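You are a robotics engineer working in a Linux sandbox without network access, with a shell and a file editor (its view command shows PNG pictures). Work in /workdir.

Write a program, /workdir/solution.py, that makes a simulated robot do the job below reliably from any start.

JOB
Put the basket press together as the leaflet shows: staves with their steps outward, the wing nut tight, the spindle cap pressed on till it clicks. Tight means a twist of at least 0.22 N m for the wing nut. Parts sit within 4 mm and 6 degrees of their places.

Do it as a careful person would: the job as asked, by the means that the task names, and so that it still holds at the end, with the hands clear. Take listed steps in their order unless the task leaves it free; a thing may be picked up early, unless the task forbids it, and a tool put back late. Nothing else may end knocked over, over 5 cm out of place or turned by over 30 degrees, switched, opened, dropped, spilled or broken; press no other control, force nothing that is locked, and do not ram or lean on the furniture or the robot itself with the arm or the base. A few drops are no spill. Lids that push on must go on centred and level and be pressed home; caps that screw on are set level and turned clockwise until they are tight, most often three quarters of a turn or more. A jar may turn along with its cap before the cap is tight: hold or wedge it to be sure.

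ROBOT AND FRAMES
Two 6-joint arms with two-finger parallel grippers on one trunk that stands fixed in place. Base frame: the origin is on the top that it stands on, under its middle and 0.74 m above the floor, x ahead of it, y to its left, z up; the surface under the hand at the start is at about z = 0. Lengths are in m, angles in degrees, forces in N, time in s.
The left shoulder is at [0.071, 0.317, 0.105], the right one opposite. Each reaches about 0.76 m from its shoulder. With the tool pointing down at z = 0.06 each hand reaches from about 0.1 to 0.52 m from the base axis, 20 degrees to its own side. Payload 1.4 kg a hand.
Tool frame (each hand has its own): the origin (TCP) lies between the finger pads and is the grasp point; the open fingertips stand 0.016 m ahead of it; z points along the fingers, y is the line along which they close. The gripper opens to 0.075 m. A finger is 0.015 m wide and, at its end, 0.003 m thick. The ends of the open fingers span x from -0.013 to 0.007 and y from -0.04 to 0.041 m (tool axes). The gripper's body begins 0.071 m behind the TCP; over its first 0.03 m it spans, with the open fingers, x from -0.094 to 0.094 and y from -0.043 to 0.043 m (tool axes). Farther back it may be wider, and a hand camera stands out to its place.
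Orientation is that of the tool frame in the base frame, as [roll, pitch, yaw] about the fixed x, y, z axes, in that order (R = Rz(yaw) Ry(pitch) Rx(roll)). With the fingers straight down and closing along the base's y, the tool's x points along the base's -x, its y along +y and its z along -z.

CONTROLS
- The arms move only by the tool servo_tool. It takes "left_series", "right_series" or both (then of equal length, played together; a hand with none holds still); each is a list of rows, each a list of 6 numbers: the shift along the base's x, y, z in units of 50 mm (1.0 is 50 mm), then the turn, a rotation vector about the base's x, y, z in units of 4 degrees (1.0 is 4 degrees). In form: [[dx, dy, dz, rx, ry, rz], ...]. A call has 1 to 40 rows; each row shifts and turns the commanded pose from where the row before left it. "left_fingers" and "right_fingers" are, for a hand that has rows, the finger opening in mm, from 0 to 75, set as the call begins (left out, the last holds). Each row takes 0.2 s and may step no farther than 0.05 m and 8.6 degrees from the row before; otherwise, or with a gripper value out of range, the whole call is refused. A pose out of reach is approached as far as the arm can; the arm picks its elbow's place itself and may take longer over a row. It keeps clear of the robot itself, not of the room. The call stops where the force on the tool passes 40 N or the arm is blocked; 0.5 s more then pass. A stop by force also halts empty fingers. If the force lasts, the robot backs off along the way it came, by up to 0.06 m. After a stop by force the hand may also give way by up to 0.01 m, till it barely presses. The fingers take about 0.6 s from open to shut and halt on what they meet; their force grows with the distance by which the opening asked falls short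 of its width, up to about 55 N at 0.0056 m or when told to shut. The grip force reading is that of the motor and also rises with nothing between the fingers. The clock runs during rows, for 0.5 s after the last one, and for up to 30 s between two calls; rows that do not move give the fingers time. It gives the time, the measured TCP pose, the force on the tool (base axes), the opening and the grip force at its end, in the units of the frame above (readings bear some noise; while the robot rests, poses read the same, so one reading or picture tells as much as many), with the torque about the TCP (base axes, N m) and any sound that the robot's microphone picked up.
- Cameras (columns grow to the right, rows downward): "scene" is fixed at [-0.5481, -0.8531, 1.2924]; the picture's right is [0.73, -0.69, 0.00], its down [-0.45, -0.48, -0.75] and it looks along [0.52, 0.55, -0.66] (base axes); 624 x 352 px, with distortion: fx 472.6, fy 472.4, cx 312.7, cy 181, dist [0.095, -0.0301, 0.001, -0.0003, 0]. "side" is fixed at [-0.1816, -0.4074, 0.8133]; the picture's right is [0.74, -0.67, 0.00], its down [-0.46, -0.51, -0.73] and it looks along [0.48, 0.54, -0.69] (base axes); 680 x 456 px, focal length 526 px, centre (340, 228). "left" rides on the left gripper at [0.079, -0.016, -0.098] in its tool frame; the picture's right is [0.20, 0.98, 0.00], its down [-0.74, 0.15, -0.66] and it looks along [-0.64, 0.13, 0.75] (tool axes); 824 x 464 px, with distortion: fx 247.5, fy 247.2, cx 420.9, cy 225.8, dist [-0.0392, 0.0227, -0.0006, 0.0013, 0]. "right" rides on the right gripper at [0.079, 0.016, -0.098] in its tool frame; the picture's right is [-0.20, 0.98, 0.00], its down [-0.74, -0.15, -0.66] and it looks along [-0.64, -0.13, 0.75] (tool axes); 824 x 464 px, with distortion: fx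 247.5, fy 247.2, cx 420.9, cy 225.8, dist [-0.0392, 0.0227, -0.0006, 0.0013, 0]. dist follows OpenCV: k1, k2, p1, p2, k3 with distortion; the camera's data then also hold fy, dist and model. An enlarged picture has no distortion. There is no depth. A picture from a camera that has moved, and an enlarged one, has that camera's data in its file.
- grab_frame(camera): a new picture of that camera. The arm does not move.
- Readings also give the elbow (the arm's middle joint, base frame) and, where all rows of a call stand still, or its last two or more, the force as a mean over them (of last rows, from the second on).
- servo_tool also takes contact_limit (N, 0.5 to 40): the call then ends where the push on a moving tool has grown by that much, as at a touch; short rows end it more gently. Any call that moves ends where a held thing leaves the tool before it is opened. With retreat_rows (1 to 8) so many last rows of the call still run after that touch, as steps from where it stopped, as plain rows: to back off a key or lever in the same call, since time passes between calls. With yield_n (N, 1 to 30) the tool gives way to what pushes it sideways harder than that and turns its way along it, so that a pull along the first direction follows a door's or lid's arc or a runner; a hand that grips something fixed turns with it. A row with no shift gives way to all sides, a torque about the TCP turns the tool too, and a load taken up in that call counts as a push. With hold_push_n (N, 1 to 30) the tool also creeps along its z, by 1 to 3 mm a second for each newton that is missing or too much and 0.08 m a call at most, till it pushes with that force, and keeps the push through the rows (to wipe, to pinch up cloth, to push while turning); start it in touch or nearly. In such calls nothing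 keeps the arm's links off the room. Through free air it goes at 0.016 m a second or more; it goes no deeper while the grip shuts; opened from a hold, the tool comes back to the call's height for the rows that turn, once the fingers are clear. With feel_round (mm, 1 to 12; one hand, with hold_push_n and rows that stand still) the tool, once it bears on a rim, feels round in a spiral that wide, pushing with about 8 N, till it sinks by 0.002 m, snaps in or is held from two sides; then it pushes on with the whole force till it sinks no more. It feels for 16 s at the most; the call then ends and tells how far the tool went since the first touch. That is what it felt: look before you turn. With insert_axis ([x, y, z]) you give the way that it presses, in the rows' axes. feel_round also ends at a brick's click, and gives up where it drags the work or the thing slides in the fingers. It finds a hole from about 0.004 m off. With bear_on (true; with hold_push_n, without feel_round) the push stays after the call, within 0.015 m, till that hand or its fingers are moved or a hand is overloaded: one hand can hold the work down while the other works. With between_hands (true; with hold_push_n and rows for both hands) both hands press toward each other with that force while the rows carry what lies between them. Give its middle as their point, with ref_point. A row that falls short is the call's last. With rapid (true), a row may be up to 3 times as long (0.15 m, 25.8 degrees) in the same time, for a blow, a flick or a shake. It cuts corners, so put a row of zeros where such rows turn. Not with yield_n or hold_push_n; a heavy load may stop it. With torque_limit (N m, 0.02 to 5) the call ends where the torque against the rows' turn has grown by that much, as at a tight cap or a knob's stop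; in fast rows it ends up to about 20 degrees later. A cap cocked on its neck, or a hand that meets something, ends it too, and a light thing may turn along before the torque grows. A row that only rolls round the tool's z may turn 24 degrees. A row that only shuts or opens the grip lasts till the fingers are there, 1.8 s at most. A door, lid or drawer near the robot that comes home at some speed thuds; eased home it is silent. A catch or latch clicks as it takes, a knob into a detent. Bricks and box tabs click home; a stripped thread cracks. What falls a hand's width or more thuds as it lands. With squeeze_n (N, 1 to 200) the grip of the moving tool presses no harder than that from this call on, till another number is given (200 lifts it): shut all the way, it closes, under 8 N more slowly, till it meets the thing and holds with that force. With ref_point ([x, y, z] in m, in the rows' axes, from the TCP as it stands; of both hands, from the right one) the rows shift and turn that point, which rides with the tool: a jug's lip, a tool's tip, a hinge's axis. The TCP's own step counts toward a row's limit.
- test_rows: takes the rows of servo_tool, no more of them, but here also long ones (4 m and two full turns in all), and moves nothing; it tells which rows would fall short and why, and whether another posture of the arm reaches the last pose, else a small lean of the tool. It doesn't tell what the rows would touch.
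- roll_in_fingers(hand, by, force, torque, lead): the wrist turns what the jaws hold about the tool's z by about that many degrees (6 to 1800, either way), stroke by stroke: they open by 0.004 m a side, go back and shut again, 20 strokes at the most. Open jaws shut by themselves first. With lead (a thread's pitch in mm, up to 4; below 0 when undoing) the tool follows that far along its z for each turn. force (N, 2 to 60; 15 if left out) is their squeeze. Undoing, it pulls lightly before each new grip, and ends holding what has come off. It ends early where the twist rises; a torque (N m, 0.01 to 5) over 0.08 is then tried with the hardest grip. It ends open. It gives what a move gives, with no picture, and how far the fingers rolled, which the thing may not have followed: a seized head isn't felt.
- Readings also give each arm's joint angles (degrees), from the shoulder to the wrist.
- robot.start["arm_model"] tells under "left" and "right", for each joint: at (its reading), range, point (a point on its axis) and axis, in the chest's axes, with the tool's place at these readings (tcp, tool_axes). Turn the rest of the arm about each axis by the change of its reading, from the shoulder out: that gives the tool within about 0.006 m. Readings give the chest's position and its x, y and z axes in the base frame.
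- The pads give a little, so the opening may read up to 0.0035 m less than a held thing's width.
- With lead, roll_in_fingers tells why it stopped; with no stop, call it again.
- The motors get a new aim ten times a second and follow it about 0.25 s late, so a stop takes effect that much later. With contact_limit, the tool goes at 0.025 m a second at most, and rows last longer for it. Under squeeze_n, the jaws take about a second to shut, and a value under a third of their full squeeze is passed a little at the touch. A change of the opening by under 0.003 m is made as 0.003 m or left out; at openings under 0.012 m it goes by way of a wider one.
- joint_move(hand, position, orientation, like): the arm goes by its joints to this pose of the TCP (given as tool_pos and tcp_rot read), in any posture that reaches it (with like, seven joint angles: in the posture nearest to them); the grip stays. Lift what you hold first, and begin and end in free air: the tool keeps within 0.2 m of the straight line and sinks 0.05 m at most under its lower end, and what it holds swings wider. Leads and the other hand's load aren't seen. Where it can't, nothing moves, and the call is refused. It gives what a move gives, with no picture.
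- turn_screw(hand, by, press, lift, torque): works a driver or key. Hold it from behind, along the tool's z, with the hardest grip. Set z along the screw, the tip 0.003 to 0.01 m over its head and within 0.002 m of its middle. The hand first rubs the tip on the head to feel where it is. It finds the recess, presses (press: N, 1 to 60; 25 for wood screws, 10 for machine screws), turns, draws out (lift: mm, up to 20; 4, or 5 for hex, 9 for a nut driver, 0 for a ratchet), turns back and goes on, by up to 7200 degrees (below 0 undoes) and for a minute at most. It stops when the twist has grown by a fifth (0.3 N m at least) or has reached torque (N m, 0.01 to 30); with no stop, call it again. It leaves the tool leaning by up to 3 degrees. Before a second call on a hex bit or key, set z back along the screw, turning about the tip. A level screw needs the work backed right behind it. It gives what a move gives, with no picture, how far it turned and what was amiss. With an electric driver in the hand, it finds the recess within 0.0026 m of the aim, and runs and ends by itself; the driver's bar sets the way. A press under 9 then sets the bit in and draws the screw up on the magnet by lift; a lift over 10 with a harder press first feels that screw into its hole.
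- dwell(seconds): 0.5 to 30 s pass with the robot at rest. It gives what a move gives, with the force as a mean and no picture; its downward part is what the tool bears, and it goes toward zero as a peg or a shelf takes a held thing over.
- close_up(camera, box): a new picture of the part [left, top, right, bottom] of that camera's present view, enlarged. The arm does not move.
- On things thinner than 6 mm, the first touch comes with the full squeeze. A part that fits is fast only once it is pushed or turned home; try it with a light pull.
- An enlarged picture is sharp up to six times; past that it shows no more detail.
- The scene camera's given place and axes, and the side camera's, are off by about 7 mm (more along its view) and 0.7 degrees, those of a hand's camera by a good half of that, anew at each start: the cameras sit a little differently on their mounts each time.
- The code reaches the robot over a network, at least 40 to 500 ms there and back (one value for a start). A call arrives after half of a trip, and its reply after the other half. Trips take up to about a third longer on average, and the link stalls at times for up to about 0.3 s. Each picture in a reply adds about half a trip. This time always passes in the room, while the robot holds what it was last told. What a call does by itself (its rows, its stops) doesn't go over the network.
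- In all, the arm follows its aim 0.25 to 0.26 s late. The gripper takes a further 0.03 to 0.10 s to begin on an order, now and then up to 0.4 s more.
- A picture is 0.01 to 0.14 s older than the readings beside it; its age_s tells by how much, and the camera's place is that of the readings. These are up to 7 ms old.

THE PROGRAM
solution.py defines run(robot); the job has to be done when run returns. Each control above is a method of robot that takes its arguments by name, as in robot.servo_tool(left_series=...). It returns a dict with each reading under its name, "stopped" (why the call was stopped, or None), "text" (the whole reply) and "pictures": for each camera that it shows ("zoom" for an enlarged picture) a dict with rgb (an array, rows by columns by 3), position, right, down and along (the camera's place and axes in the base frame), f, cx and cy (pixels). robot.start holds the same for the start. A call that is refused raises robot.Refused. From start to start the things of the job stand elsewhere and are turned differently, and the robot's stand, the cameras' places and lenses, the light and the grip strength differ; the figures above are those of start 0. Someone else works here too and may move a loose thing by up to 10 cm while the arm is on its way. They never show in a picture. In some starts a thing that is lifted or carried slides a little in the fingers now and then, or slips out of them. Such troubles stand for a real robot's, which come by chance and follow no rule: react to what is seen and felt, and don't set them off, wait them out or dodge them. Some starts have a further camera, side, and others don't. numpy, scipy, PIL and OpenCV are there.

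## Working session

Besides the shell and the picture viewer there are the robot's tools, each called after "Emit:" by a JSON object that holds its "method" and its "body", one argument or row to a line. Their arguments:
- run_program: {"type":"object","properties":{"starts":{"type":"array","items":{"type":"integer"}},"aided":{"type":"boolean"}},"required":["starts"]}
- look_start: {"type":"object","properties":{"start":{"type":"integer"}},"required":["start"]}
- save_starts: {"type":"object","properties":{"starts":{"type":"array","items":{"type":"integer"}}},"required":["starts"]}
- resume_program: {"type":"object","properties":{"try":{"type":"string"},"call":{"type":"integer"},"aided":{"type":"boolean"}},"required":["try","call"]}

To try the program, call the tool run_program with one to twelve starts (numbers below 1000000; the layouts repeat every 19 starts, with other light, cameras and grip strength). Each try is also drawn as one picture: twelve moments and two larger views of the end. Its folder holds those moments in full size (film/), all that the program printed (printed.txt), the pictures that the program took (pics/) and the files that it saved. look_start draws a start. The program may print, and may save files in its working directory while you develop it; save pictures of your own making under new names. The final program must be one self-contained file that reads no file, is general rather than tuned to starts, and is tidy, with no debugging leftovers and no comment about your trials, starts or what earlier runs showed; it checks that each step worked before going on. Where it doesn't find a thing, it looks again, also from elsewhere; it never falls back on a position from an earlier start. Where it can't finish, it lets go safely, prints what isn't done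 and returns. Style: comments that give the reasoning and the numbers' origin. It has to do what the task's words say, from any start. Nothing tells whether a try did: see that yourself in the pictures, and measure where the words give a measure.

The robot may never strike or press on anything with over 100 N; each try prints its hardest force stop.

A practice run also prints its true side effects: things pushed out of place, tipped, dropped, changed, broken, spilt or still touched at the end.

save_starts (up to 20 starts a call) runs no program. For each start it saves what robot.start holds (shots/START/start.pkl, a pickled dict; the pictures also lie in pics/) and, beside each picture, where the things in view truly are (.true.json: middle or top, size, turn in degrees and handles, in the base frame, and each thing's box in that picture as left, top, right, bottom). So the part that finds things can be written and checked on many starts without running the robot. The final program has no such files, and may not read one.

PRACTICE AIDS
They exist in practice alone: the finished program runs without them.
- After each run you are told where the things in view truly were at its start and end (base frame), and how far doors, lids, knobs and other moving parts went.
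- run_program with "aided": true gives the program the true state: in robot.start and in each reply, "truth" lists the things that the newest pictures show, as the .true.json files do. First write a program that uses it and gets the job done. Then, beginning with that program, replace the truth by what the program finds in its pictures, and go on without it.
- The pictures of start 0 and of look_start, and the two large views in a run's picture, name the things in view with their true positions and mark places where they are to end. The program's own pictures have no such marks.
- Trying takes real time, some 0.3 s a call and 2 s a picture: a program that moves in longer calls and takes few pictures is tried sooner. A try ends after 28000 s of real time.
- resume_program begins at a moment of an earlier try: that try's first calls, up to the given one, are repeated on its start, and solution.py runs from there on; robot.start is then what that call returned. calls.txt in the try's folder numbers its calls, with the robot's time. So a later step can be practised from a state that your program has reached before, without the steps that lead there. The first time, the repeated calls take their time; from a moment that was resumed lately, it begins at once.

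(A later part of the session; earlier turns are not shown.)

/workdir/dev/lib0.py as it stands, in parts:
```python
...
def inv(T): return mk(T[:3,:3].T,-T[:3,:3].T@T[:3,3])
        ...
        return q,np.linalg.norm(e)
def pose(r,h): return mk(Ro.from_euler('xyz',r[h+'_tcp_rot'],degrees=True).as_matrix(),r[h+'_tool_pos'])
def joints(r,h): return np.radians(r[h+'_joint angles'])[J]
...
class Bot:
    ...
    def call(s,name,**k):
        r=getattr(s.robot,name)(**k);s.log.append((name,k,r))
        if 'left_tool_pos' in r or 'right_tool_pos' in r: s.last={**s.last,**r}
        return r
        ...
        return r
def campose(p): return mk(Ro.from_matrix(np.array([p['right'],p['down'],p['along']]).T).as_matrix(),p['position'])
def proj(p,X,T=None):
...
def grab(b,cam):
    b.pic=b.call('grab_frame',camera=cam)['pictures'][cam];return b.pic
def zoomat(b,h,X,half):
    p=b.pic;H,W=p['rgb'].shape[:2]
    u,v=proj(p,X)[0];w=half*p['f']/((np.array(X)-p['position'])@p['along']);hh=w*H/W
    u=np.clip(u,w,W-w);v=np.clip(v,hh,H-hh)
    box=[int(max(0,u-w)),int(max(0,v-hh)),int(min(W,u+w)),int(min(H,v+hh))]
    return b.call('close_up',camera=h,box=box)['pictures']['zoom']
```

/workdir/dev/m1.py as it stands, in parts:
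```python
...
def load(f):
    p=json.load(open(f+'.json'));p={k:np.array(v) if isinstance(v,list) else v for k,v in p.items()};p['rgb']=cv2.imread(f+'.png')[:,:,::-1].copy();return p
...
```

View /workdir/pics/m.png

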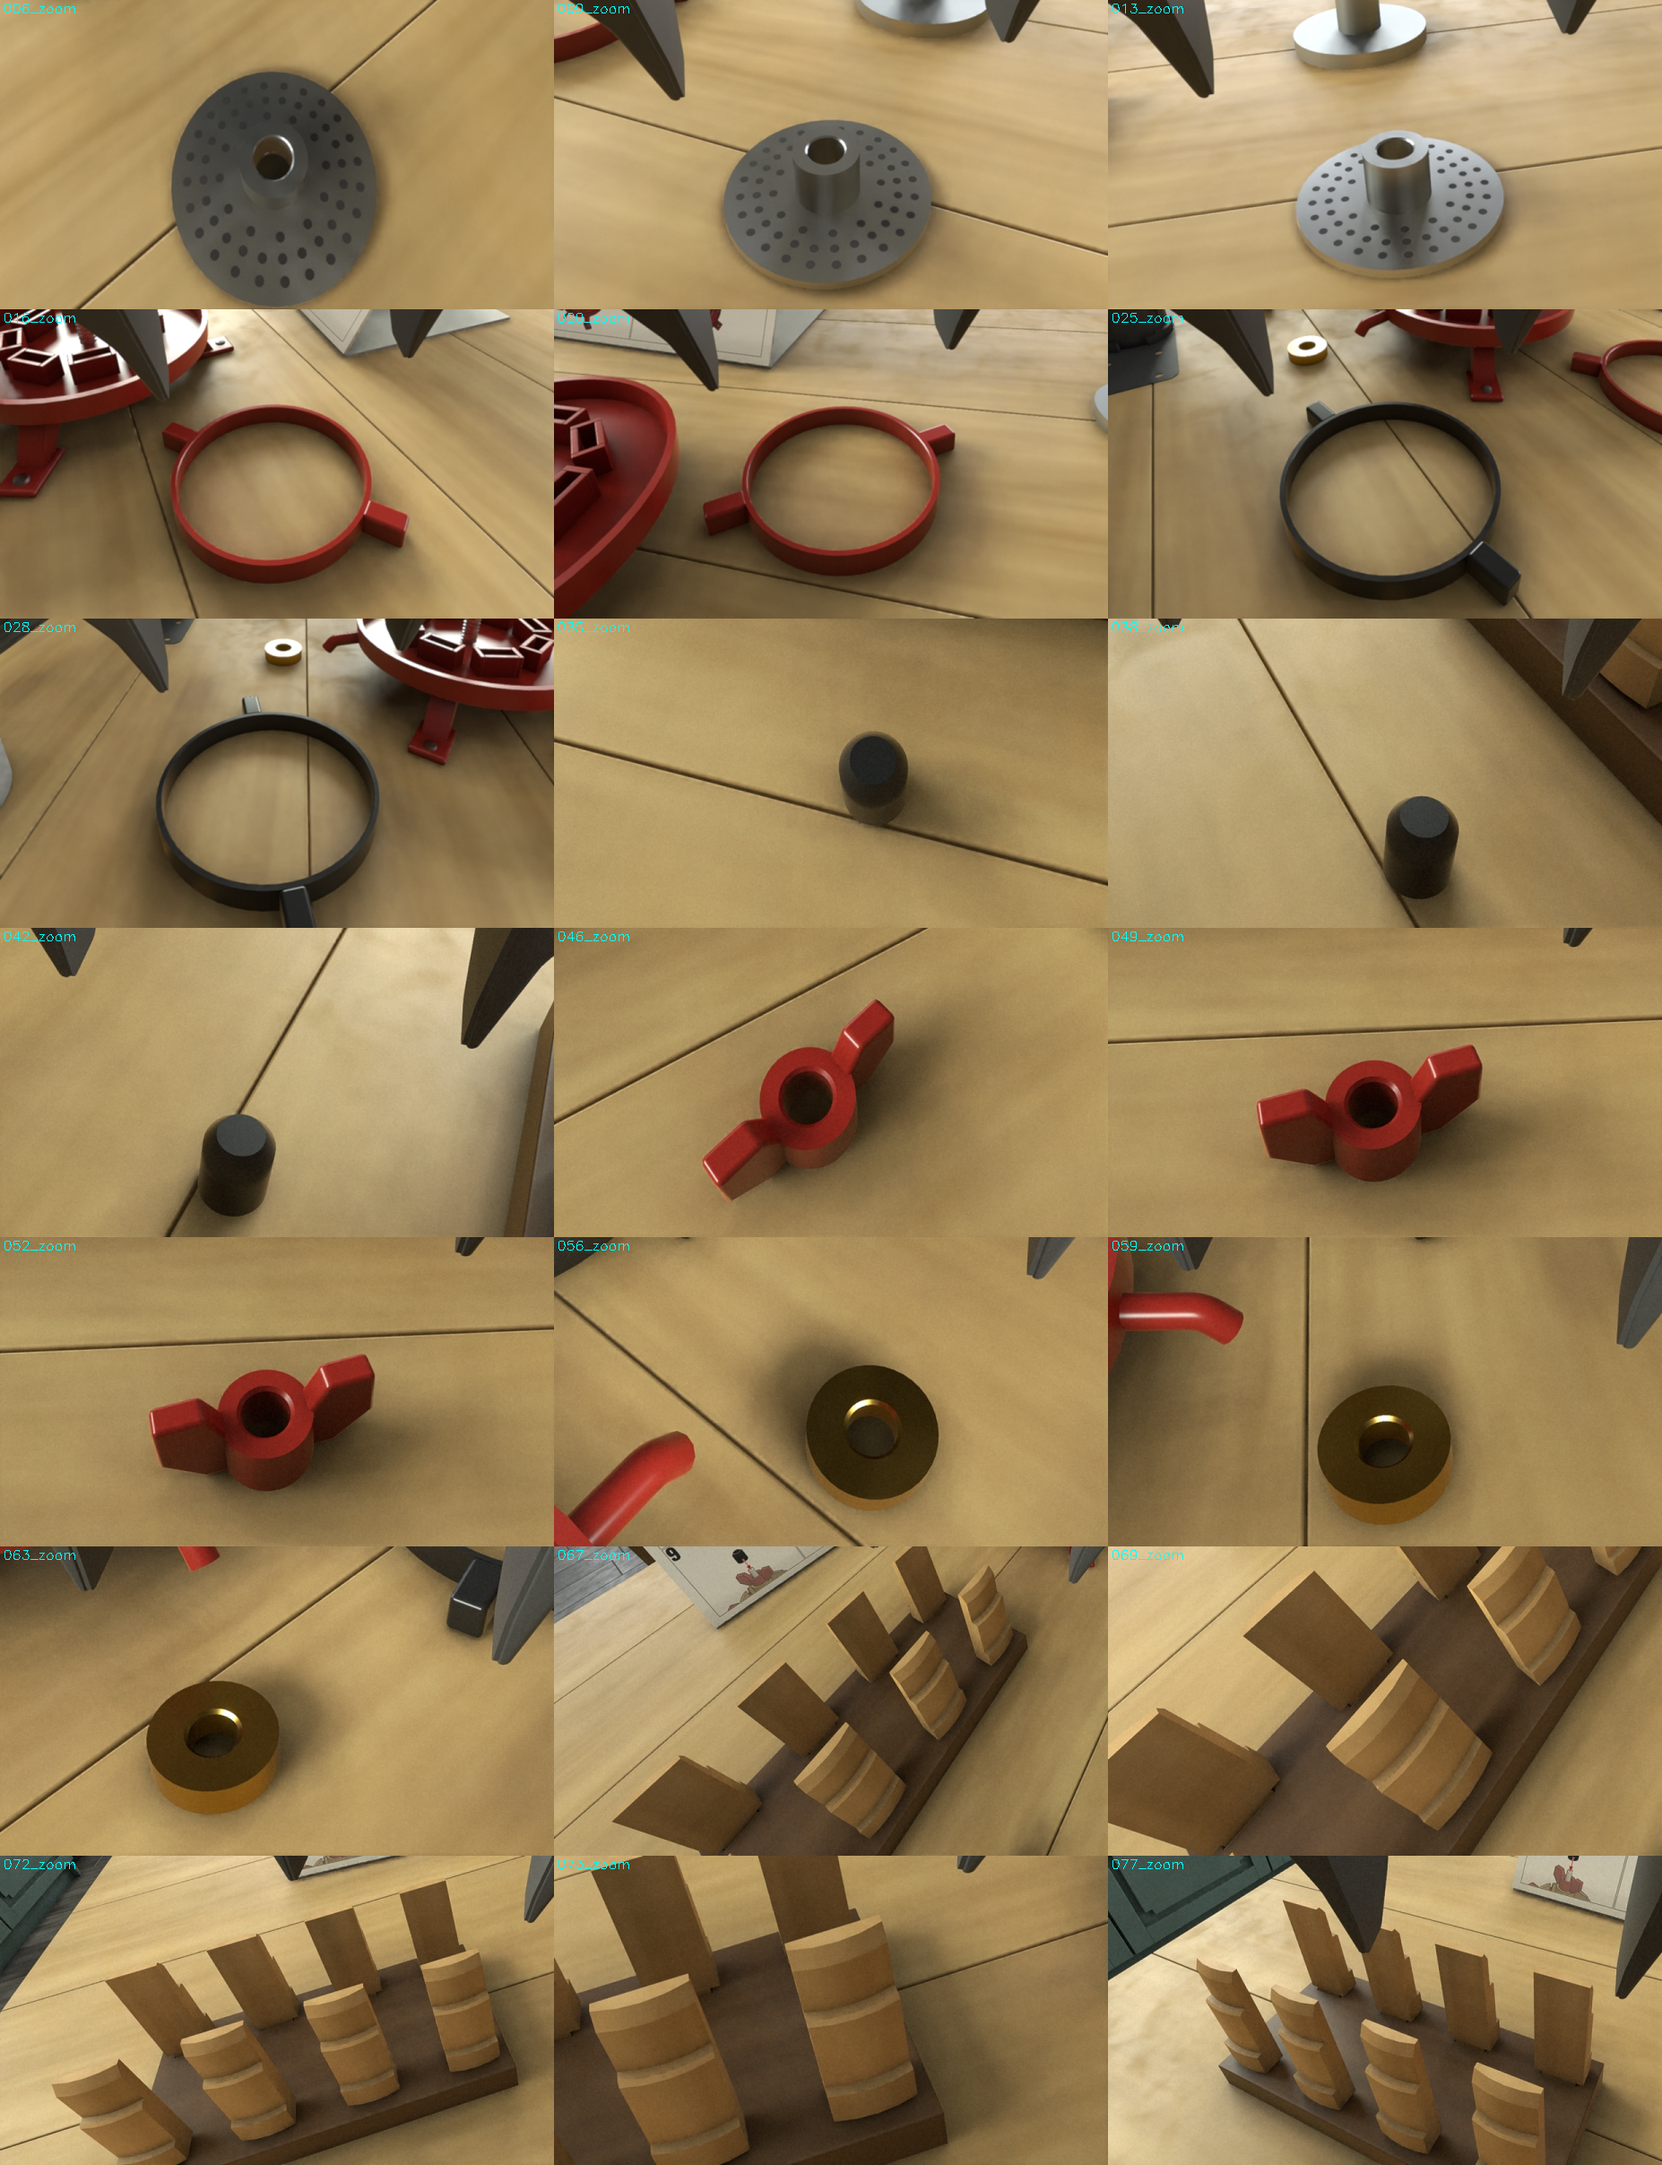

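```bash
cd /workdir; cat > dev/geo.py <<'EOF'
import math

import cv2
import numpy as np
from scipy.spatial import ConvexHull
from scipy.spatial.transform import Rotation

MM = 0.001
DEG = math.pi / 180
UP = np.array([0.0, 0.0, 1.0])


# ---------------------------------------------------------------------------
# Rigid motions. A pose is a 4 x 4 matrix; lengths are in metres.
# ---------------------------------------------------------------------------

def turn(vector):
    return cv2.Rodrigues(np.asarray(vector, float))[0]


def turn_vector(R):
    return Rotation.from_matrix(R[:3, :3]).as_rotvec()


def pose(R=None, p=(0, 0, 0)):
    T = np.eye(4)
    if R is not None:
        T[:3, :3] = R
    T[:3, 3] = p
    return T


def shift(x=0.0, y=0.0, z=0.0):
    return pose(None, (x, y, z))


def rot_x(degrees):
    return pose(turn([degrees * DEG, 0, 0]))


def rot_y(degrees):
    return pose(turn([0, degrees * DEG, 0]))


def rot_z(degrees):
    return pose(turn([0, 0, degrees * DEG]))


def inverse(T):
    return pose(T[:3, :3].T, -T[:3, :3].T @ T[:3, 3])


def apply(T, points):
    return np.asarray(points, float) @ T[:3, :3].T + T[:3, 3]


def unit(v):
    v = np.asarray(v, float)
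    return v / (np.linalg.norm(v, axis=-1, keepdims=True) + 1e-12)


def yaw_of(T):
    return math.atan2(T[1, 0] - T[0, 1], T[0, 0] + T[1, 1]) / DEG


def tilt_of(T):
    return math.acos(np.clip(T[2, 2], -1, 1)) / DEG


def wrap(degrees, period=360.0):
    return (degrees + period / 2) % period - period / 2


def blend(A, B, t):
    """The pose a share t of the straight way from A to B."""
    R = turn(t * turn_vector(B[:3, :3] @ A[:3, :3].T)) @ A[:3, :3]
    return pose(R, A[:3, 3] + t * (B[:3, 3] - A[:3, 3]))


def gap(A, B):
    """Shift and turn, in the outer axes, that take pose A to pose B."""
    return np.r_[B[:3, 3] - A[:3, 3], turn_vector(B[:3, :3] @ A[:3, :3].T)]


def moved(T, step):
    """Pose T after a shift and a turn about its own origin, in the outer axes."""
    return pose(turn(step[3:]) @ T[:3, :3], T[:3, 3] + step[:3])


# ---------------------------------------------------------------------------
# Shapes: the edges a camera can see, and the solids that hide edges.
# ---------------------------------------------------------------------------

def sample_count(length):
    return max(2, int(round(length / (1.5 * MM))))


class Shape:
    """A rigid thing in its own frame. Its builders take millimetres."""

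    def __init__(self):
        self.points = np.zeros((0, 3))
        self.tangents = np.zeros((0, 3))
        self.cones = []     # (r0, z0, r1, z1) about z: outlines depend on the eye
        self.hulls = []     # convex solids, as rows [normal, offset]
        self.tubes = []     # (inner r, outer r, z0, z1) about z
        self.corners = np.zeros((0, 3))

    def _edges(self, points, tangents):
        self.points = np.vstack([self.points, points])
        self.tangents = np.vstack([self.tangents, unit(tangents)])
        self.corners = np.vstack([self.corners, points])

    def lines(self, corners, closed=False):
        corners = np.asarray(corners, float) * MM
        for a, b in zip(corners, np.roll(corners, -1, 0) if closed else corners[1:]):
            n = sample_count(np.linalg.norm(b - a))
            t = (np.arange(n)[:, None] + 0.5) / n
            self._edges(a + t * (b - a), np.tile(b - a, (n, 1)))

    def arc(self, r, z, centre=(0, 0), span=math.pi):
        n = sample_count(2 * span * r * MM)
        a = span * ((np.arange(n) + 0.5) * 2 / n - 1)
        self._edges(np.c_[centre[0] + r * np.cos(a), centre[1] + r * np.sin(a), 0 * a + z] * MM,
                    np.c_[-np.sin(a), np.cos(a), 0 * a])

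    def lathe(self, profile):
        """Rims and outlines of a turned surface, given as (r, z) pairs."""
        for r, z in profile:
            self.arc(r, z)
        for a, b in zip(profile, profile[1:]):
            if abs(b[1] - a[1]) > 2:
                self.cones.append(np.r_[a, b] * MM)

    def tube(self, inner, outer, z0, z1):
        self.tubes.append(np.array([inner, outer, z0, z1]) * MM)

    def solid(self, corners):
        corners = np.asarray(corners, float) * MM
        self.hulls.append(np.unique(ConvexHull(corners).equations.round(7), axis=0))
        self.corners = np.vstack([self.corners, corners])

    def prism(self, near, far, edges=True):
        """A convex solid between two matching outlines."""
        self.solid(np.vstack([near, far]))
        if edges:
            self.lines(near, True)
            self.lines(far, True)
            for a, b in zip(near, far):
                self.lines([a, b])

    def box(self, x, y, z, edges=True):
        ring = [(x[0], y[0]), (x[1], y[0]), (x[1], y[1]), (x[0], y[1])]
        self.prism([(*c, z[0]) for c in ring], [(*c, z[1]) for c in ring], edges)

    def add(self, other, T):
        """Take in the straight edges and convex solids of another shape."""
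        self._edges(apply(T, other.points), other.tangents @ T[:3, :3].T)
        self.hulls += [h @ inverse(T) for h in other.hulls]
        self.corners = np.vstack([self.corners, apply(T, other.corners)])

    def edges_from(self, eye):
        """Points and tangents of all edges and outlines, for an eye at this place."""
        points, tangents = [self.points], [self.tangents]
        reach, bearing = math.hypot(eye[0], eye[1]), math.atan2(eye[1], eye[0])
        for r0, z0, r1, z1 in self.cones:
            cosine = (r0 + (r1 - r0) / (z1 - z0) * (eye[2] - z0)) / max(reach, 1e-6)
            n = sample_count(abs(z1 - z0))
            t = (np.arange(n)[:, None] + 0.5) / n
            for side in (-1, 1) if abs(cosine) < 1 else ():
                a = bearing + side * math.acos(cosine)
                low = np.array([r0 * math.cos(a), r0 * math.sin(a), z0])
                high = np.array([r1 * math.cos(a), r1 * math.sin(a), z1])
                points.append(low + t * (high - low))
                tangents.append(np.tile(unit(high - low), (n, 1)))
        return np.vstack(points), np.vstack(tangents)

    def hides(self, eye, points, skin=0.08 * MM):
        """Which points lie behind a solid of this shape, shrunk by skin."""
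        hidden = np.zeros(len(points), bool)
        rays = eye - points
        with np.errstate(divide="ignore", invalid="ignore"):
            for hull in self.hulls:
                out = points @ hull[:, :3].T + hull[:, 3] + skin
                rate = rays @ hull[:, :3].T
                t = -out / rate
                enter = np.where(rate < 0, t, 0).max(1)
                leave = np.where(rate >= 0, t, 1).min(1)
                hidden |= np.maximum(enter, 0) < np.minimum(leave, 1)
            a = (rays[:, :2] ** 2).sum(1) + 1e-12
            b = (rays[:, :2] * points[:, :2]).sum(1) / a
            c = (points[:, :2] ** 2).sum(1)
            for inner, outer, z0, z1 in self.tubes:
                ta = (z0 + skin - points[:, 2]) / rays[:, 2]
                tb = (z1 - skin - points[:, 2]) / rays[:, 2]
                half = np.sqrt(b * b - (c - (outer - skin) ** 2) / a)
                enter = np.maximum(np.maximum(np.minimum(ta, tb), -b - half), 0)
                leave = np.minimum(np.minimum(np.maximum(ta, tb), -b + half), 1)
                half = np.sqrt(b * b - (c - (inner + skin) ** 2) / a)
                in_bore = (inner > 0) & (enter >= -b - half) & (leave <= -b + half)
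                hidden |= (enter < leave) & ~in_bore
        return hidden


# ---------------------------------------------------------------------------
# Fitting shapes to the edges in pictures.
# ---------------------------------------------------------------------------

class Link:
    """A pose that a fit may change, with how well it is known beforehand.

    The spread is (x, y, z in mm, then turns about x, y, z in degrees) in the
    link's own axes. A link without a spread stays as it is.
    """

    def __init__(self, T, spread=None):
        self.T = T.copy()
        self.prior = T.copy()
        self.weight = None
        if spread is not None:
            self.weight = np.diag((np.array(spread) * ([MM] * 3 + [DEG] * 3)) ** -2.0)

    def offset(self):
        D = inverse(self.prior) @ self.T
        return np.r_[D[:3, 3], turn_vector(D)]


def chain_pose(chain):
    T = np.eye(4)
    for link in chain:
        T = T @ link.T
    return T


class Item:
    """A shape placed by a chain of links. One that is not fitted only hides others."""

    def __init__(self, shape, *chain, fitted=True, margin=0.0):
        self.shape, self.chain, self.fitted, self.margin = shape, chain, fitted, margin


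class View:
    """A picture, the chain of links that places its camera, and what it shows."""

    def __init__(self, picture, chain, items=()):
        self.picture, self.chain, self.items = picture, chain, list(items)
        self.size = np.array(picture["rgb"].shape[1::-1])
        self.f = picture["f"]
        # On a log scale a dark edge in the shade counts as much as a lit one.
        self.image = np.log(cv2.GaussianBlur(picture["rgb"].astype(np.float32), (0, 0), 0.8) + 25)

    def pixels(self, local):
        """Pixels of points given in the camera's axes."""
        p = self.picture
        depth = np.maximum(local[:, 2], 1e-3)
        x, y = np.clip(local[:, 0] / depth, -3, 3), np.clip(local[:, 1] / depth, -3, 3)
        if "dist" in p:
            k1, k2, p1, p2, k3 = p["dist"]
            r2 = x * x + y * y
            g = np.maximum(1 + r2 * (k1 + r2 * (k2 + r2 * k3)), 0.7)
            x, y = (x * g + 2 * p1 * x * y + p2 * (r2 + 2 * x * x),
                    y * g + 2 * p2 * x * y + p1 * (r2 + 2 * y * y))
        # Arrays count from the first pixel's middle, the camera data from its corner.
        return np.c_[p["cx"] + p["f"] * x, p["cy"] + p.get("fy", p["f"]) * y] - 0.5

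    def project(self, points):
        return self.pixels(apply(inverse(chain_pose(self.chain)), np.atleast_2d(points)))

    def traces(self):
        """For each fitted item, the stretches of its edges that this picture shows."""
        camera = chain_pose(self.chain)
        placed = [(item, chain_pose(item.chain)) for item in self.items]
        found = []
        for item, T in placed:
            if not item.fitted:
                continue
            points, tangents = item.shape.edges_from(apply(inverse(T), camera[:3, 3]))
            to_camera = inverse(camera) @ T
            local = apply(to_camera, points)
            at = self.pixels(local)
            along = self.pixels(local + 1.5 * MM * tangents @ to_camera[:3, :3].T) - at
            length = np.linalg.norm(along, axis=1)
            # Edges seen end on have no direction in the picture.
            keep = (local[:, 2] > 0.02) & (length > 0.35 * MM * self.f / local[:, 2])
            keep &= ((at > 3) & (at < self.size - 4)).all(1)
            index = np.flatnonzero(keep)
            for other, U in placed:
                if len(index):
                    skin = 0.08 * MM if other is item else 0.08 * MM - other.margin
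                    inside = inverse(U)
                    index = index[~other.shape.hides(apply(inside, camera[:3, 3]),
                                                     apply(inside @ T, points[index]), skin)]
            if len(index):
                found.append(Trace(self, item, points[index], at[index], along[index]))
        return found


class Trace:
    """Sample points on one item's edges in one view, with the picture's edges near them."""

    def __init__(self, view, item, points, at, along):
        self.view, self.item, self.points, self.at = view, item, points, at
        self.length = np.linalg.norm(along, axis=1)
        self.along = unit(along)
        self.normal = self.along[:, ::-1] * [-1, 1]

    def search(self, radius):
        """Find the edges within radius pixels across each sample."""
        steps = np.arange(-radius - 2, radius + 3, dtype=np.float32)
        line = self.at[:, None] + steps[None, :, None] * self.normal[:, None]
        profile = 0
        for t in (-2, -1, 0, 1, 2):
            grid = line + (t * np.clip(self.length / 4, 0.5, 1.5))[:, None, None] * self.along[:, None]
            profile = profile + cv2.remap(self.view.image, grid.astype(np.float32), None,
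                                          cv2.INTER_LINEAR, borderMode=cv2.BORDER_REPLICATE)
        slope = np.sqrt((((profile[:, 2:] - profile[:, :-2]) / 10) ** 2).mean(2))
        before, here, after = slope[:, :-2], slope[:, 1:-1], slope[:, 2:]
        peak = (here > before) & (here >= after)
        # Grain gives slopes up to about 0.008 a pixel; from 0.04 on an edge is plain.
        over = np.maximum(here - 0.008, 0)
        strength = np.where(peak, over / (over + 0.03), 0)
        place = steps[2:-2] + 0.5 * (before - after) / np.minimum(before - 2 * here + after, -1e-9)
        best = np.argsort(-strength, axis=1)[:, :6]
        self.strength = np.take_along_axis(strength, best, 1)
        self.place = np.take_along_axis(np.where(peak, place, 0), best, 1)

    def match(self, sigma):
        """Each sample's distance to its likely edge (pixels) and the trust in it."""
        camera = chain_pose(self.view.chain)
        self.world = apply(chain_pose(self.item.chain), self.points)
        self.local = apply(inverse(camera), self.world)
        now = ((self.view.pixels(self.local) - self.at) * self.normal).sum(1)
        away = self.place - now[:, None]
        share = self.strength * np.exp(-0.5 * (away / sigma) ** 2)
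        total = share.sum(1)
        self.support = share.max(1)
        return (share * away).sum(1) / (total + 1e-9), total / (total + 0.15)

    def gradient(self):
        """Pixels across each edge for a metre's move of its point, in the outer axes."""
        x, y, z = self.local.T
        g = np.c_[self.normal, -(self.normal[:, 0] * x + self.normal[:, 1] * y) / z]
        return (g * (self.view.f / z)[:, None]) @ chain_pose(self.view.chain)[:3, :3].T

    def rows(self, slots):
        """The same for the steps of all free links."""
        g = self.gradient()
        J = np.zeros((len(g), 6 * len(slots)))
        for chain, sign in ((self.item.chain, 1), (self.view.chain, -1)):
            T = np.eye(4)
            for link in chain:
                T = T @ link.T
                if link in slots:
                    k = 6 * slots[link]
                    J[:, k:k + 3] += sign * g @ T[:3, :3]
                    J[:, k + 3:k + 6] += sign * np.cross(self.world - T[:3, 3], g) @ T[:3, :3]
        return J

    def scale(self):
        """Pixels to the millimetre."""
        depth = np.median(apply(inverse(chain_pose(self.view.chain)) @ chain_pose(self.item.chain),
                                self.points)[:, 2])
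        return self.view.f * MM / depth


class Fit:
    """Moves the free links until the shapes' edges lie on the pictures' edges.

    The search narrows through the given widths (mm on the thing itself).
    """

    def __init__(self, views, widths=(2.0, 1.0, 0.5, 0.25)):
        self.slots = {}
        for view in views:
            for link in [*view.chain, *(k for item in view.items for k in item.chain)]:
                if link.weight is not None:
                    self.slots.setdefault(link, len(self.slots))
        for width in widths:
            self.traces = [trace for view in views for trace in view.traces()]
            for trace in self.traces:
                trace.px_per_mm = trace.scale()
                trace.sigma = float(np.clip(width * trace.px_per_mm, 0.6, 20))
                trace.search(int(3 * trace.sigma + 2))
            for _ in range(4 if self.slots else 0):
                self.step()
        for trace in self.traces:
            trace.match(max(0.8, 0.3 * trace.px_per_mm))

    def step(self):
        n = 6 * len(self.slots)
        H, b = np.zeros((n, n)), np.zeros(n)
        for link, k in self.slots.items():
            H[6 * k:6 * k + 6, 6 * k:6 * k + 6] = link.weight
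            b[6 * k:6 * k + 6] = -link.weight @ link.offset()
        for trace in self.traces:
            away, trust = trace.match(trace.sigma)
            # Neighbouring samples share their errors: some 20 pixels make one measurement.
            w = trust * np.minimum(trace.length, 5) / 20 / trace.sigma ** 2
            J = trace.rows(self.slots)
            H += J.T @ (J * w[:, None])
            b += J.T @ (w * away)
        self.covariance = np.linalg.inv(H)
        change = self.covariance @ b
        for link, k in self.slots.items():
            link.T = link.T @ pose(turn(change[6 * k + 3:6 * k + 6]), change[6 * k:6 * k + 3])

    def seen(self, *items):
        """Millimetres of edge in view, of these items or of all."""
        return 1.5 * sum(len(t.points) for t in self.traces if not items or t.item in items)

    def score(self, *items):
        """How well edges in view lie on picture edges: 0 not at all, near 1 everywhere."""
        support = [t.support for t in self.traces if not items or t.item in items]
        return float(np.concatenate(support).mean()) if support else 0.0

    def spread(self, link):
        k = 6 * self.slots[link]
        return np.sqrt(np.diag(self.covariance)[k:k + 6]) / ([MM] * 3 + [DEG] * 3)
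EOF
cat > dev/shapes.py <<'EOF'
from geo import *
def press_shape(rim=90,rim_in=86,rim_top=49,rim_low=31,floor=35,sock_r=47.5,in_t=4,in_w=11.2,out_t=7,out_w=14.2,sock_top=51,thr=6,thr_top=166,tip=4.5,tip_top=190,tip_ch=1.5,foot0=92,foot1=116,foot_w=11,foot_h=4):
    s=Shape()
    s.lathe([(rim,rim_low),(rim,rim_top),(rim_in,rim_top)]);s.arc(rim_in,floor)
    s.tube(rim_in,rim,floor-1,rim_top);s.tube(0,rim,rim_low,floor)
    k=Shape()
    k.lines([(in_t,in_w,sock_top),(-in_t,in_w,sock_top),(-in_t,-in_w,sock_top),(in_t,-in_w,sock_top)],True)
    ring=[(out_t,out_w),(-out_t,out_w),(-out_t,-out_w),(out_t,-out_w)]
    k.prism([(*c,floor) for c in ring],[(*c,sock_top) for c in ring])
    for i in range(8): s.add(k,rot_z(22.5+45*i)@shift(sock_r*MM))
    s.cones.append(np.array([thr,floor,thr,thr_top])*MM);s.tube(0,thr,floor,thr_top)
    s.cones.append(np.array([tip,thr_top,tip,tip_top-tip_ch])*MM);s.arc(tip-tip_ch,tip_top);s.tube(0,tip,thr_top,tip_top-tip_ch)
    f=Shape()
    for z in(0,foot_h): f.lines([(foot0,foot_w,z),(foot1,foot_w,z),(foot1,-foot_w,z),(foot0,-foot_w,z)])
    f.box((foot0-10,foot1),(-foot_w,foot_w),(0,foot_h),False)
    for i in range(3): s.add(f,rot_z(120*i))
    return s
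def hoop_shape(inner=51.5,outer=55,h=14,lug=77,lug_w=6):
    s=Shape()
    s.lathe([(outer,0),(outer,h),(inner,h)]);s.arc(inner,0);s.tube(inner,outer,0,h)
    k=Shape();x=outer-0.3
    for z in(0,h):k.lines([(x,lug_w,z),(lug,lug_w,z),(lug,-lug_w,z),(x,-lug_w,z)])
    for y in(lug_w,-lug_w):k.lines([(lug,y,0),(lug,y,h)])
    k.box((outer-1,lug),(-lug_w,lug_w),(0,h),False)
    for a in(0,180):s.add(k,rot_z(a))
    return s
def plate_shape(r=36.5,t=3,hub=11,h=22,bore=7.5):
    s=Shape();s.lathe([(r,0),(r,t)]);s.lathe([(hub,t),(hub,h),(bore,h)]);s.tube(bore,r,0,t);s.tube(bore,hub,0,h);return s
def collar_shape(r=16.5,h=10,bore=7.5):
    s=Shape();s.lathe([(r,0),(r,h),(bore,h)]);s.tube(bore,r,0,h);return s
def cap_shape(r=9,h=21,sh=17,top=6):
    s=Shape();s.lathe([(r,0),(r,sh),(top,h)]);s.tube(0,r,0,sh);s.tube(0,top,0,h);return s
def nut_shape(r=12,h=16,bore=7.5,w=3.5,z0=2,x1=28,z1=8,x2=29,z2=24,x3=18,z3=25,x4=11.5):
    s=Shape();s.lathe([(r,0),(r,h),(bore,h)]);s.tube(bore,r,0,h)
    k=Shape();o=[(11.4,z0),(x1,z1),(x2,z2),(x3,z3),(x4,h)]
    k.prism([(x,-w,z) for x,z in o],[(x,w,z) for x,z in o])
    for a in(0,180):s.add(k,rot_z(a))
    return s
def stave_shape(w=15.5,inner=42,r1=50.5,r2=55,r3=58,rt=47,top=95,ch=7,z1=63,c1=2,d1=2,z2=31,z3=15,tw=10,tt=3,mid=47.5):
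    s=Shape()
    prof=[(rt,top),(r1,top-ch),(r1,z1),(r2-d1,z1),(r2,z1-c1),(r2,z2),(r3,z2),(r3,z3)]
    for r,z in prof: s.arc(r,z,(-mid,0),math.asin(w/r))
    for y in(-w,w):
        s.lines([(inner-mid,y,z3),(inner-mid,y,top)]+[(math.sqrt(r*r-w*w)-mid,y,z) for r,z in prof],True)
    for z in(z3,top): s.lines([(inner-mid,-w,z),(inner-mid,w,z)])
    def ring(r,z): return [(math.sqrt(r*r-y*y)-mid,y,z) for y in np.linspace(-w,w,7)]+[(inner-mid,-w,z),(inner-mid,w,z)]
    s.solid(ring(rt,top)+ring(r1,top-ch)+ring(r1,z3));s.solid(ring(r2-d1,z1)+ring(r2,z1-c1)+ring(r2,z3));s.solid(ring(r3,z2)+ring(r3,z3))
    return s
def rack_shape(l=115,w=52,h=20):
    s=Shape();s.box((-l,l),(-w,w),(0,h));return s
def finger_shape(side,x0=7,tipz=11,tipt=3,zk=-24,tk=12,zb=-58,tb=21):
    s=Shape()
    s.solid([(x,side*y,z) for x,y,z in[(x0,0,tipz),(x0,tipt,tipz),(-6,0,tipz),(-6,tipt,tipz),(x0,0,-70),(x0,tb+2,-70),(x0,tb,zb),(-78,0,-70),(-78,tb+2,-70),(-66,0,-48),(-66,tb-2,-48)]])
    s.box((-93,x0),sorted((0,side*23)),(-70,-55),False)
    return s
def body_shape():
    s=Shape();s.box((-94,12),(-50,50),(-88,-68),False);s.box((-75,-12),(-30,30),(-160,-88),False);return s
EOF
cat > dev/tools.py <<'EOF'
import sys,pickle,json
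sys.path.insert(0,'/workdir/dev')
from geo import *
import geo,shapes
from shapes import *
np.set_printoptions(precision=2,suppress=True,linewidth=170)
def campose(p): return pose(Rotation.from_matrix(np.array([p['right'],p['down'],p['along']]).T).as_matrix(),p['position'])
def toolpose(r,h): return pose(Rotation.from_euler('xyz',r[h+'_tcp_rot'],degrees=True).as_matrix(),r[h+'_tool_pos'])
def shots(path):
    log=pickle.load(open(path,'rb'));out=[];last={}
    for n,k,r in log:
        if 'left_tool_pos' in r:last=r
        if n in('grab_frame','close_up'):
            p=list(r['pictures'].values())[0];out.append(dict(cam=k['camera'],zoom=n=='close_up',pic=p,state=last))
    return out,log
def draw(view,fit=None,sc=1):
    im=cv2.resize(view.picture['rgb'][:,:,::-1],None,fx=sc,fy=sc,interpolation=cv2.INTER_CUBIC).copy()
    for t in view.traces():
        t.search(4);t.match(max(.8,.3*t.scale()))
        for u,s in zip(t.at,t.support):
            cv2.circle(im,tuple(int(x) for x in((u+.5)*sc-.5)*16),10,(0,255,0) if s>.2 else(255,0,255),-1,cv2.LINE_AA,4)
    return im
def mont(ims,cols,path='/workdir/pics/m.png',sc=1):
    ims=[cv2.resize(i,None,fx=sc,fy=sc,interpolation=cv2.INTER_AREA) for i in ims]
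    H=max(i.shape[0] for i in ims);W=max(i.shape[1] for i in ims);rows=(len(ims)+cols-1)//cols
    M=np.zeros((H*rows,W*cols,3),np.uint8)
    for k,i in enumerate(ims):M[k//cols*H:k//cols*H+i.shape[0],k%cols*W:k%cols*W+i.shape[1]]=i
    cv2.imwrite(path,M)
def show(d): return np.r_[d[:3]/MM,d[3:]/DEG]
def slide_scores(view,items,radius,blur):
    """score of every whole-pixel shift of the items' edges"""
    img=cv2.GaussianBlur(view.image,(0,0),0.7)
    gx=cv2.Sobel(img,cv2.CV_32F,1,0)/8;gy=cv2.Sobel(img,cv2.CV_32F,0,1)/8
    maps=[]
    for k in range(8):
        c,s=math.cos(k*math.pi/8),math.sin(k*math.pi/8)
        e=np.maximum(np.sqrt(((gx*c+gy*s)**2).mean(2))-2*np.sqrt(((gy*c-gx*s)**2).mean(2))-.005,0)
        maps.append(np.pad(cv2.GaussianBlur(e/(e+.03),(0,0),blur),radius))
    S=np.zeros((2*radius+1,)*2,np.float32);n=0
    for t in view.traces():
        if t.item not in items: continue
        b=np.round(np.arctan2(t.normal[:,1],t.normal[:,0])/(math.pi/8)).astype(int)%8
        for (u,v),k in zip(np.round(t.at).astype(int),b): S+=maps[k][v:v+2*radius+1,u:u+2*radius+1];n+=1
    return S/max(n,1)
def slide(view,items,link,radius,blur=2,top=4):
    """candidate poses of link (hand) that turn the camera so that the items slide onto the edges"""
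    S=slide_scores(view,items,radius,blur);out=[]
    pk=(S==cv2.dilate(S,np.ones((7,7))));vs,us=np.nonzero(pk);o=np.argsort(-S[vs,us])[:top]
    C=chain_pose(view.chain);X=np.vstack([apply(chain_pose(t.item.chain),t.points) for t in view.traces() if t.item in items]).mean(0)
    l=apply(inverse(C),X);l=l/l[2]
    for i in o:
        m=l+np.array([us[i]-radius,vs[i]-radius,0])/view.f
        C2=C@pose(turn(np.cross(unit(m),unit(l))))
        out.append(C2@inverse(C)@link.T)
    return out
def robust(views,items,link,radius,widths=(4,2,1,.5,.25),top=4):
    links=list({l for v in views for l in [*v.chain,*(k for it in v.items for k in it.chain)]});T0=[l.T.copy() for l in links];best=None
    for T in slide(views[0],items,link,radius,top=top):
        for l,t in zip(links,T0): l.T=t.copy()
        link.T=T;f=Fit(views,widths)
        if best is None or f.score(*items)>best[0]: best=(f.score(*items),f,[l.T.copy() for l in links])
    for l,t in zip(links,best[2]): l.T=t
    return best[1]
import inspect
def defaults(fn): return {k:v.default for k,v in inspect.signature(fn).parameters.items() if v.default is not inspect._empty}
def dimfit(views,groups,widths=(1,.7,.5,.35,.25,.2,.2),sd=1.5):
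    """groups: list of (items, builder, params dict, free names)"""
    orig=geo.sample_count;p0=[dict(g[2]) for g in groups]
    for w in widths:
        for items,fn,P,free in groups:
            s=fn(**P)
            for it in items: it.shape=s
        f=Fit(views,(w,));n=6*len(f.slots);names=[(gi,k) for gi,g in enumerate(groups) for k in g[3]];N=n+len(names)
        H=np.zeros((N,N));b=np.zeros(N)
        for link,k in f.slots.items(): H[6*k:6*k+6,6*k:6*k+6]=link.weight;b[6*k:6*k+6]=-link.weight@link.offset()
        pert={}
        for j,(gi,k) in enumerate(names):
            H[n+j,n+j]=sd**-2;b[n+j]=-(groups[gi][2][k]-p0[gi][k])/sd**2
            P=dict(groups[gi][2]);P[k]+=1e-4;pert[gi,k]=groups[gi][1](**P)
        from scipy.spatial import cKDTree
        for t in f.traces:
            away,trust=t.match(t.sigma);ww=trust*np.minimum(t.length,5)/20/t.sigma**2
            J=np.zeros((len(away),N));J[:,:n]=t.rows(f.slots);T=chain_pose(t.item.chain);eye=apply(inverse(T),chain_pose(t.view.chain)[:3,3])
            base=t.item.shape.edges_from(eye)[0];idx=cKDTree(base).query(t.points)[1];g=t.gradient()@T[:3,:3]
            for j,(gi,k) in enumerate(names):
                if t.item in groups[gi][0]:
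                    q=pert[gi,k].edges_from(eye)[0]
                    if len(q)==len(base): J[:,n+j]=(g*(q-base)[idx]).sum(1)/1e-4
            H+=J.T@(J*ww[:,None]);b+=J.T@(ww*away)
        C=np.linalg.inv(H);d=C@b
        for link,k in f.slots.items(): link.T=link.T@pose(turn(d[6*k+3:6*k+6]),d[6*k:6*k+3])
        for j,(gi,k) in enumerate(names): groups[gi][2][k]+=d[n+j]
    for items,fn,P,free in groups:
        s=fn(**P)
        for it in items: it.shape=s
    for gi,g in enumerate(groups): print(g[1].__name__,', '.join(f'{k}={g[2][k]:.2f}({math.sqrt(C[n+j,n+j]):.2f})' for j,(gj,k) in enumerate(names) if gj==gi))
    return Fit(views,(.2,))
FING={s:finger_shape(s) for s in(1,-1)};BODY=body_shape()
def gripper_items(hand,width,margin=.005):
    return [Item(FING[s],hand,Link(shift(0,s*width/2,0)),fitted=False,margin=margin) for s in(1,-1)]+[Item(BODY,hand,fitted=False,margin=margin)]
def handview(s,hand=None,spread=(8,8,8,4,4,4)):
    h=s['cam'];T=toolpose(s['state'],h);hand=hand or Link(T,spread);mount=Link(inverse(T)@campose(s['pic']))
    return View(s['pic'],(hand,mount),gripper_items(hand,s['state'][h+'_gripper_width'])),hand
EOF
cat > dev/f1.py <<'EOF'
from tools import *
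import time
S,log=shots('runs/004_start0/log.pkl')
P=defaults(press_shape);press=Item(press_shape(),Link(shift(.353,.152)@rot_z(0.5)))
views=[];ims=[];allv=[]
for i in range(4,len(S),2):
    v,hand=handview(S[i]);z,_=handview(S[i+1],hand);v.items.append(press);z.items.append(press)
    t=time.time();f=robust([v,z],[press],hand,35)
    print(S[i]['cam'],round(f.score(),2),show(gap(hand.prior,hand.T)),f.spread(hand),round(time.time()-t,1))
    allv.append((z,hand,S[i]['cam']))
    if f.score()>.25: views.append(z)
f=dimfit(views,[([press],press_shape,P,[k for k in P if k not in('rim','foot0')])])
for z,hand,c in allv: print(c,show(gap(hand.prior,hand.T)))
print(f.score())
mont([draw(z) for z,_,_ in allv[2:]],2)
EOF
python3 dev/f1.py
```

```text
right 0.39 [ 2.7  -8.72 -5.68 -2.63  2.72  0.49] [0.26 0.48 0.36 0.09 0.08 0.15] 0.7
right 0.39 [12.36 -9.1  -5.99 -2.69  2.09  3.18] [0.12 0.26 0.24 0.07 0.07 0.11] 0.9
right 0.38 [10.92 -9.39 -5.92 -2.68  2.11  2.5 ] [0.13 0.3  0.24 0.07 0.07 0.13] 0.9
right 0.41 [-1.19 -2.78 -5.05 -3.39  3.1  -4.13] [0.12 0.3  0.26 0.07 0.07 0.12] 0.9
left 0.34 [-9.32  7.01  0.87  2.   -2.86  2.71] [0.22 0.12 0.32 0.05 0.05 0.05] 0.9
left 0.36 [ 1.95 -1.97  0.65  0.47 -3.89  0.9 ] [0.17 0.11 0.12 0.05 0.06 0.06] 1.1
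left 0.38 [ 2.89 -2.7  -0.35  0.17 -4.13  0.22] [0.13 0.1  0.12 0.03 0.06 0.07] 1.1
left 0.37 [ 2.1  -6.   -1.07 -0.68 -3.68  0.29] [0.12 0.08 0.1  0.03 0.06 0.04] 1.1
left 0.4 [ 2.49 -3.45  1.68  0.15 -4.27 -0.11] [0.12 0.12 0.15 0.03 0.06 0.08] 1.0
press_shape rim_in=85.87(0.02), rim_top=50.15(0.27), rim_low=35.73(0.28), floor=35.00(1.50), sock_r=47.56(0.02), in_t=3.90(0.03), in_w=11.25(0.06), out_t=6.88(0.03), out_w=14.04(0.03), sock_top=52.20(0.27), thr=6.05(0.02), thr_top=166.00(1.50), tip=4.52(0.07), tip_top=190.00(1.50), tip_ch=1.50(1.50), foot1=115.00(0.25), foot_w=10.88(0.11), foot_h=4.50(0.28)
right [ 4.01 -8.25 -3.52 -3.07  2.9   0.82]
right [13.49 -8.38 -4.6  -3.04  2.23  3.62]
right [13.5  -8.43 -4.6  -3.04  2.23  3.63]
right [-0.75 -2.82 -3.76 -3.53  3.12 -3.96]
left [-11.73   5.51   0.92   2.15  -3.22   3.43]
left [ 0.86 -2.07  1.37  0.41 -4.01  1.62]
left [ 2.63 -2.88  0.46  0.13 -4.19  0.44]
left [ 1.9  -6.12 -0.39 -0.69 -3.83  0.38]
left [ 3.1  -3.4   2.61  0.1  -4.26 -0.54]
0.46400778966524764
```

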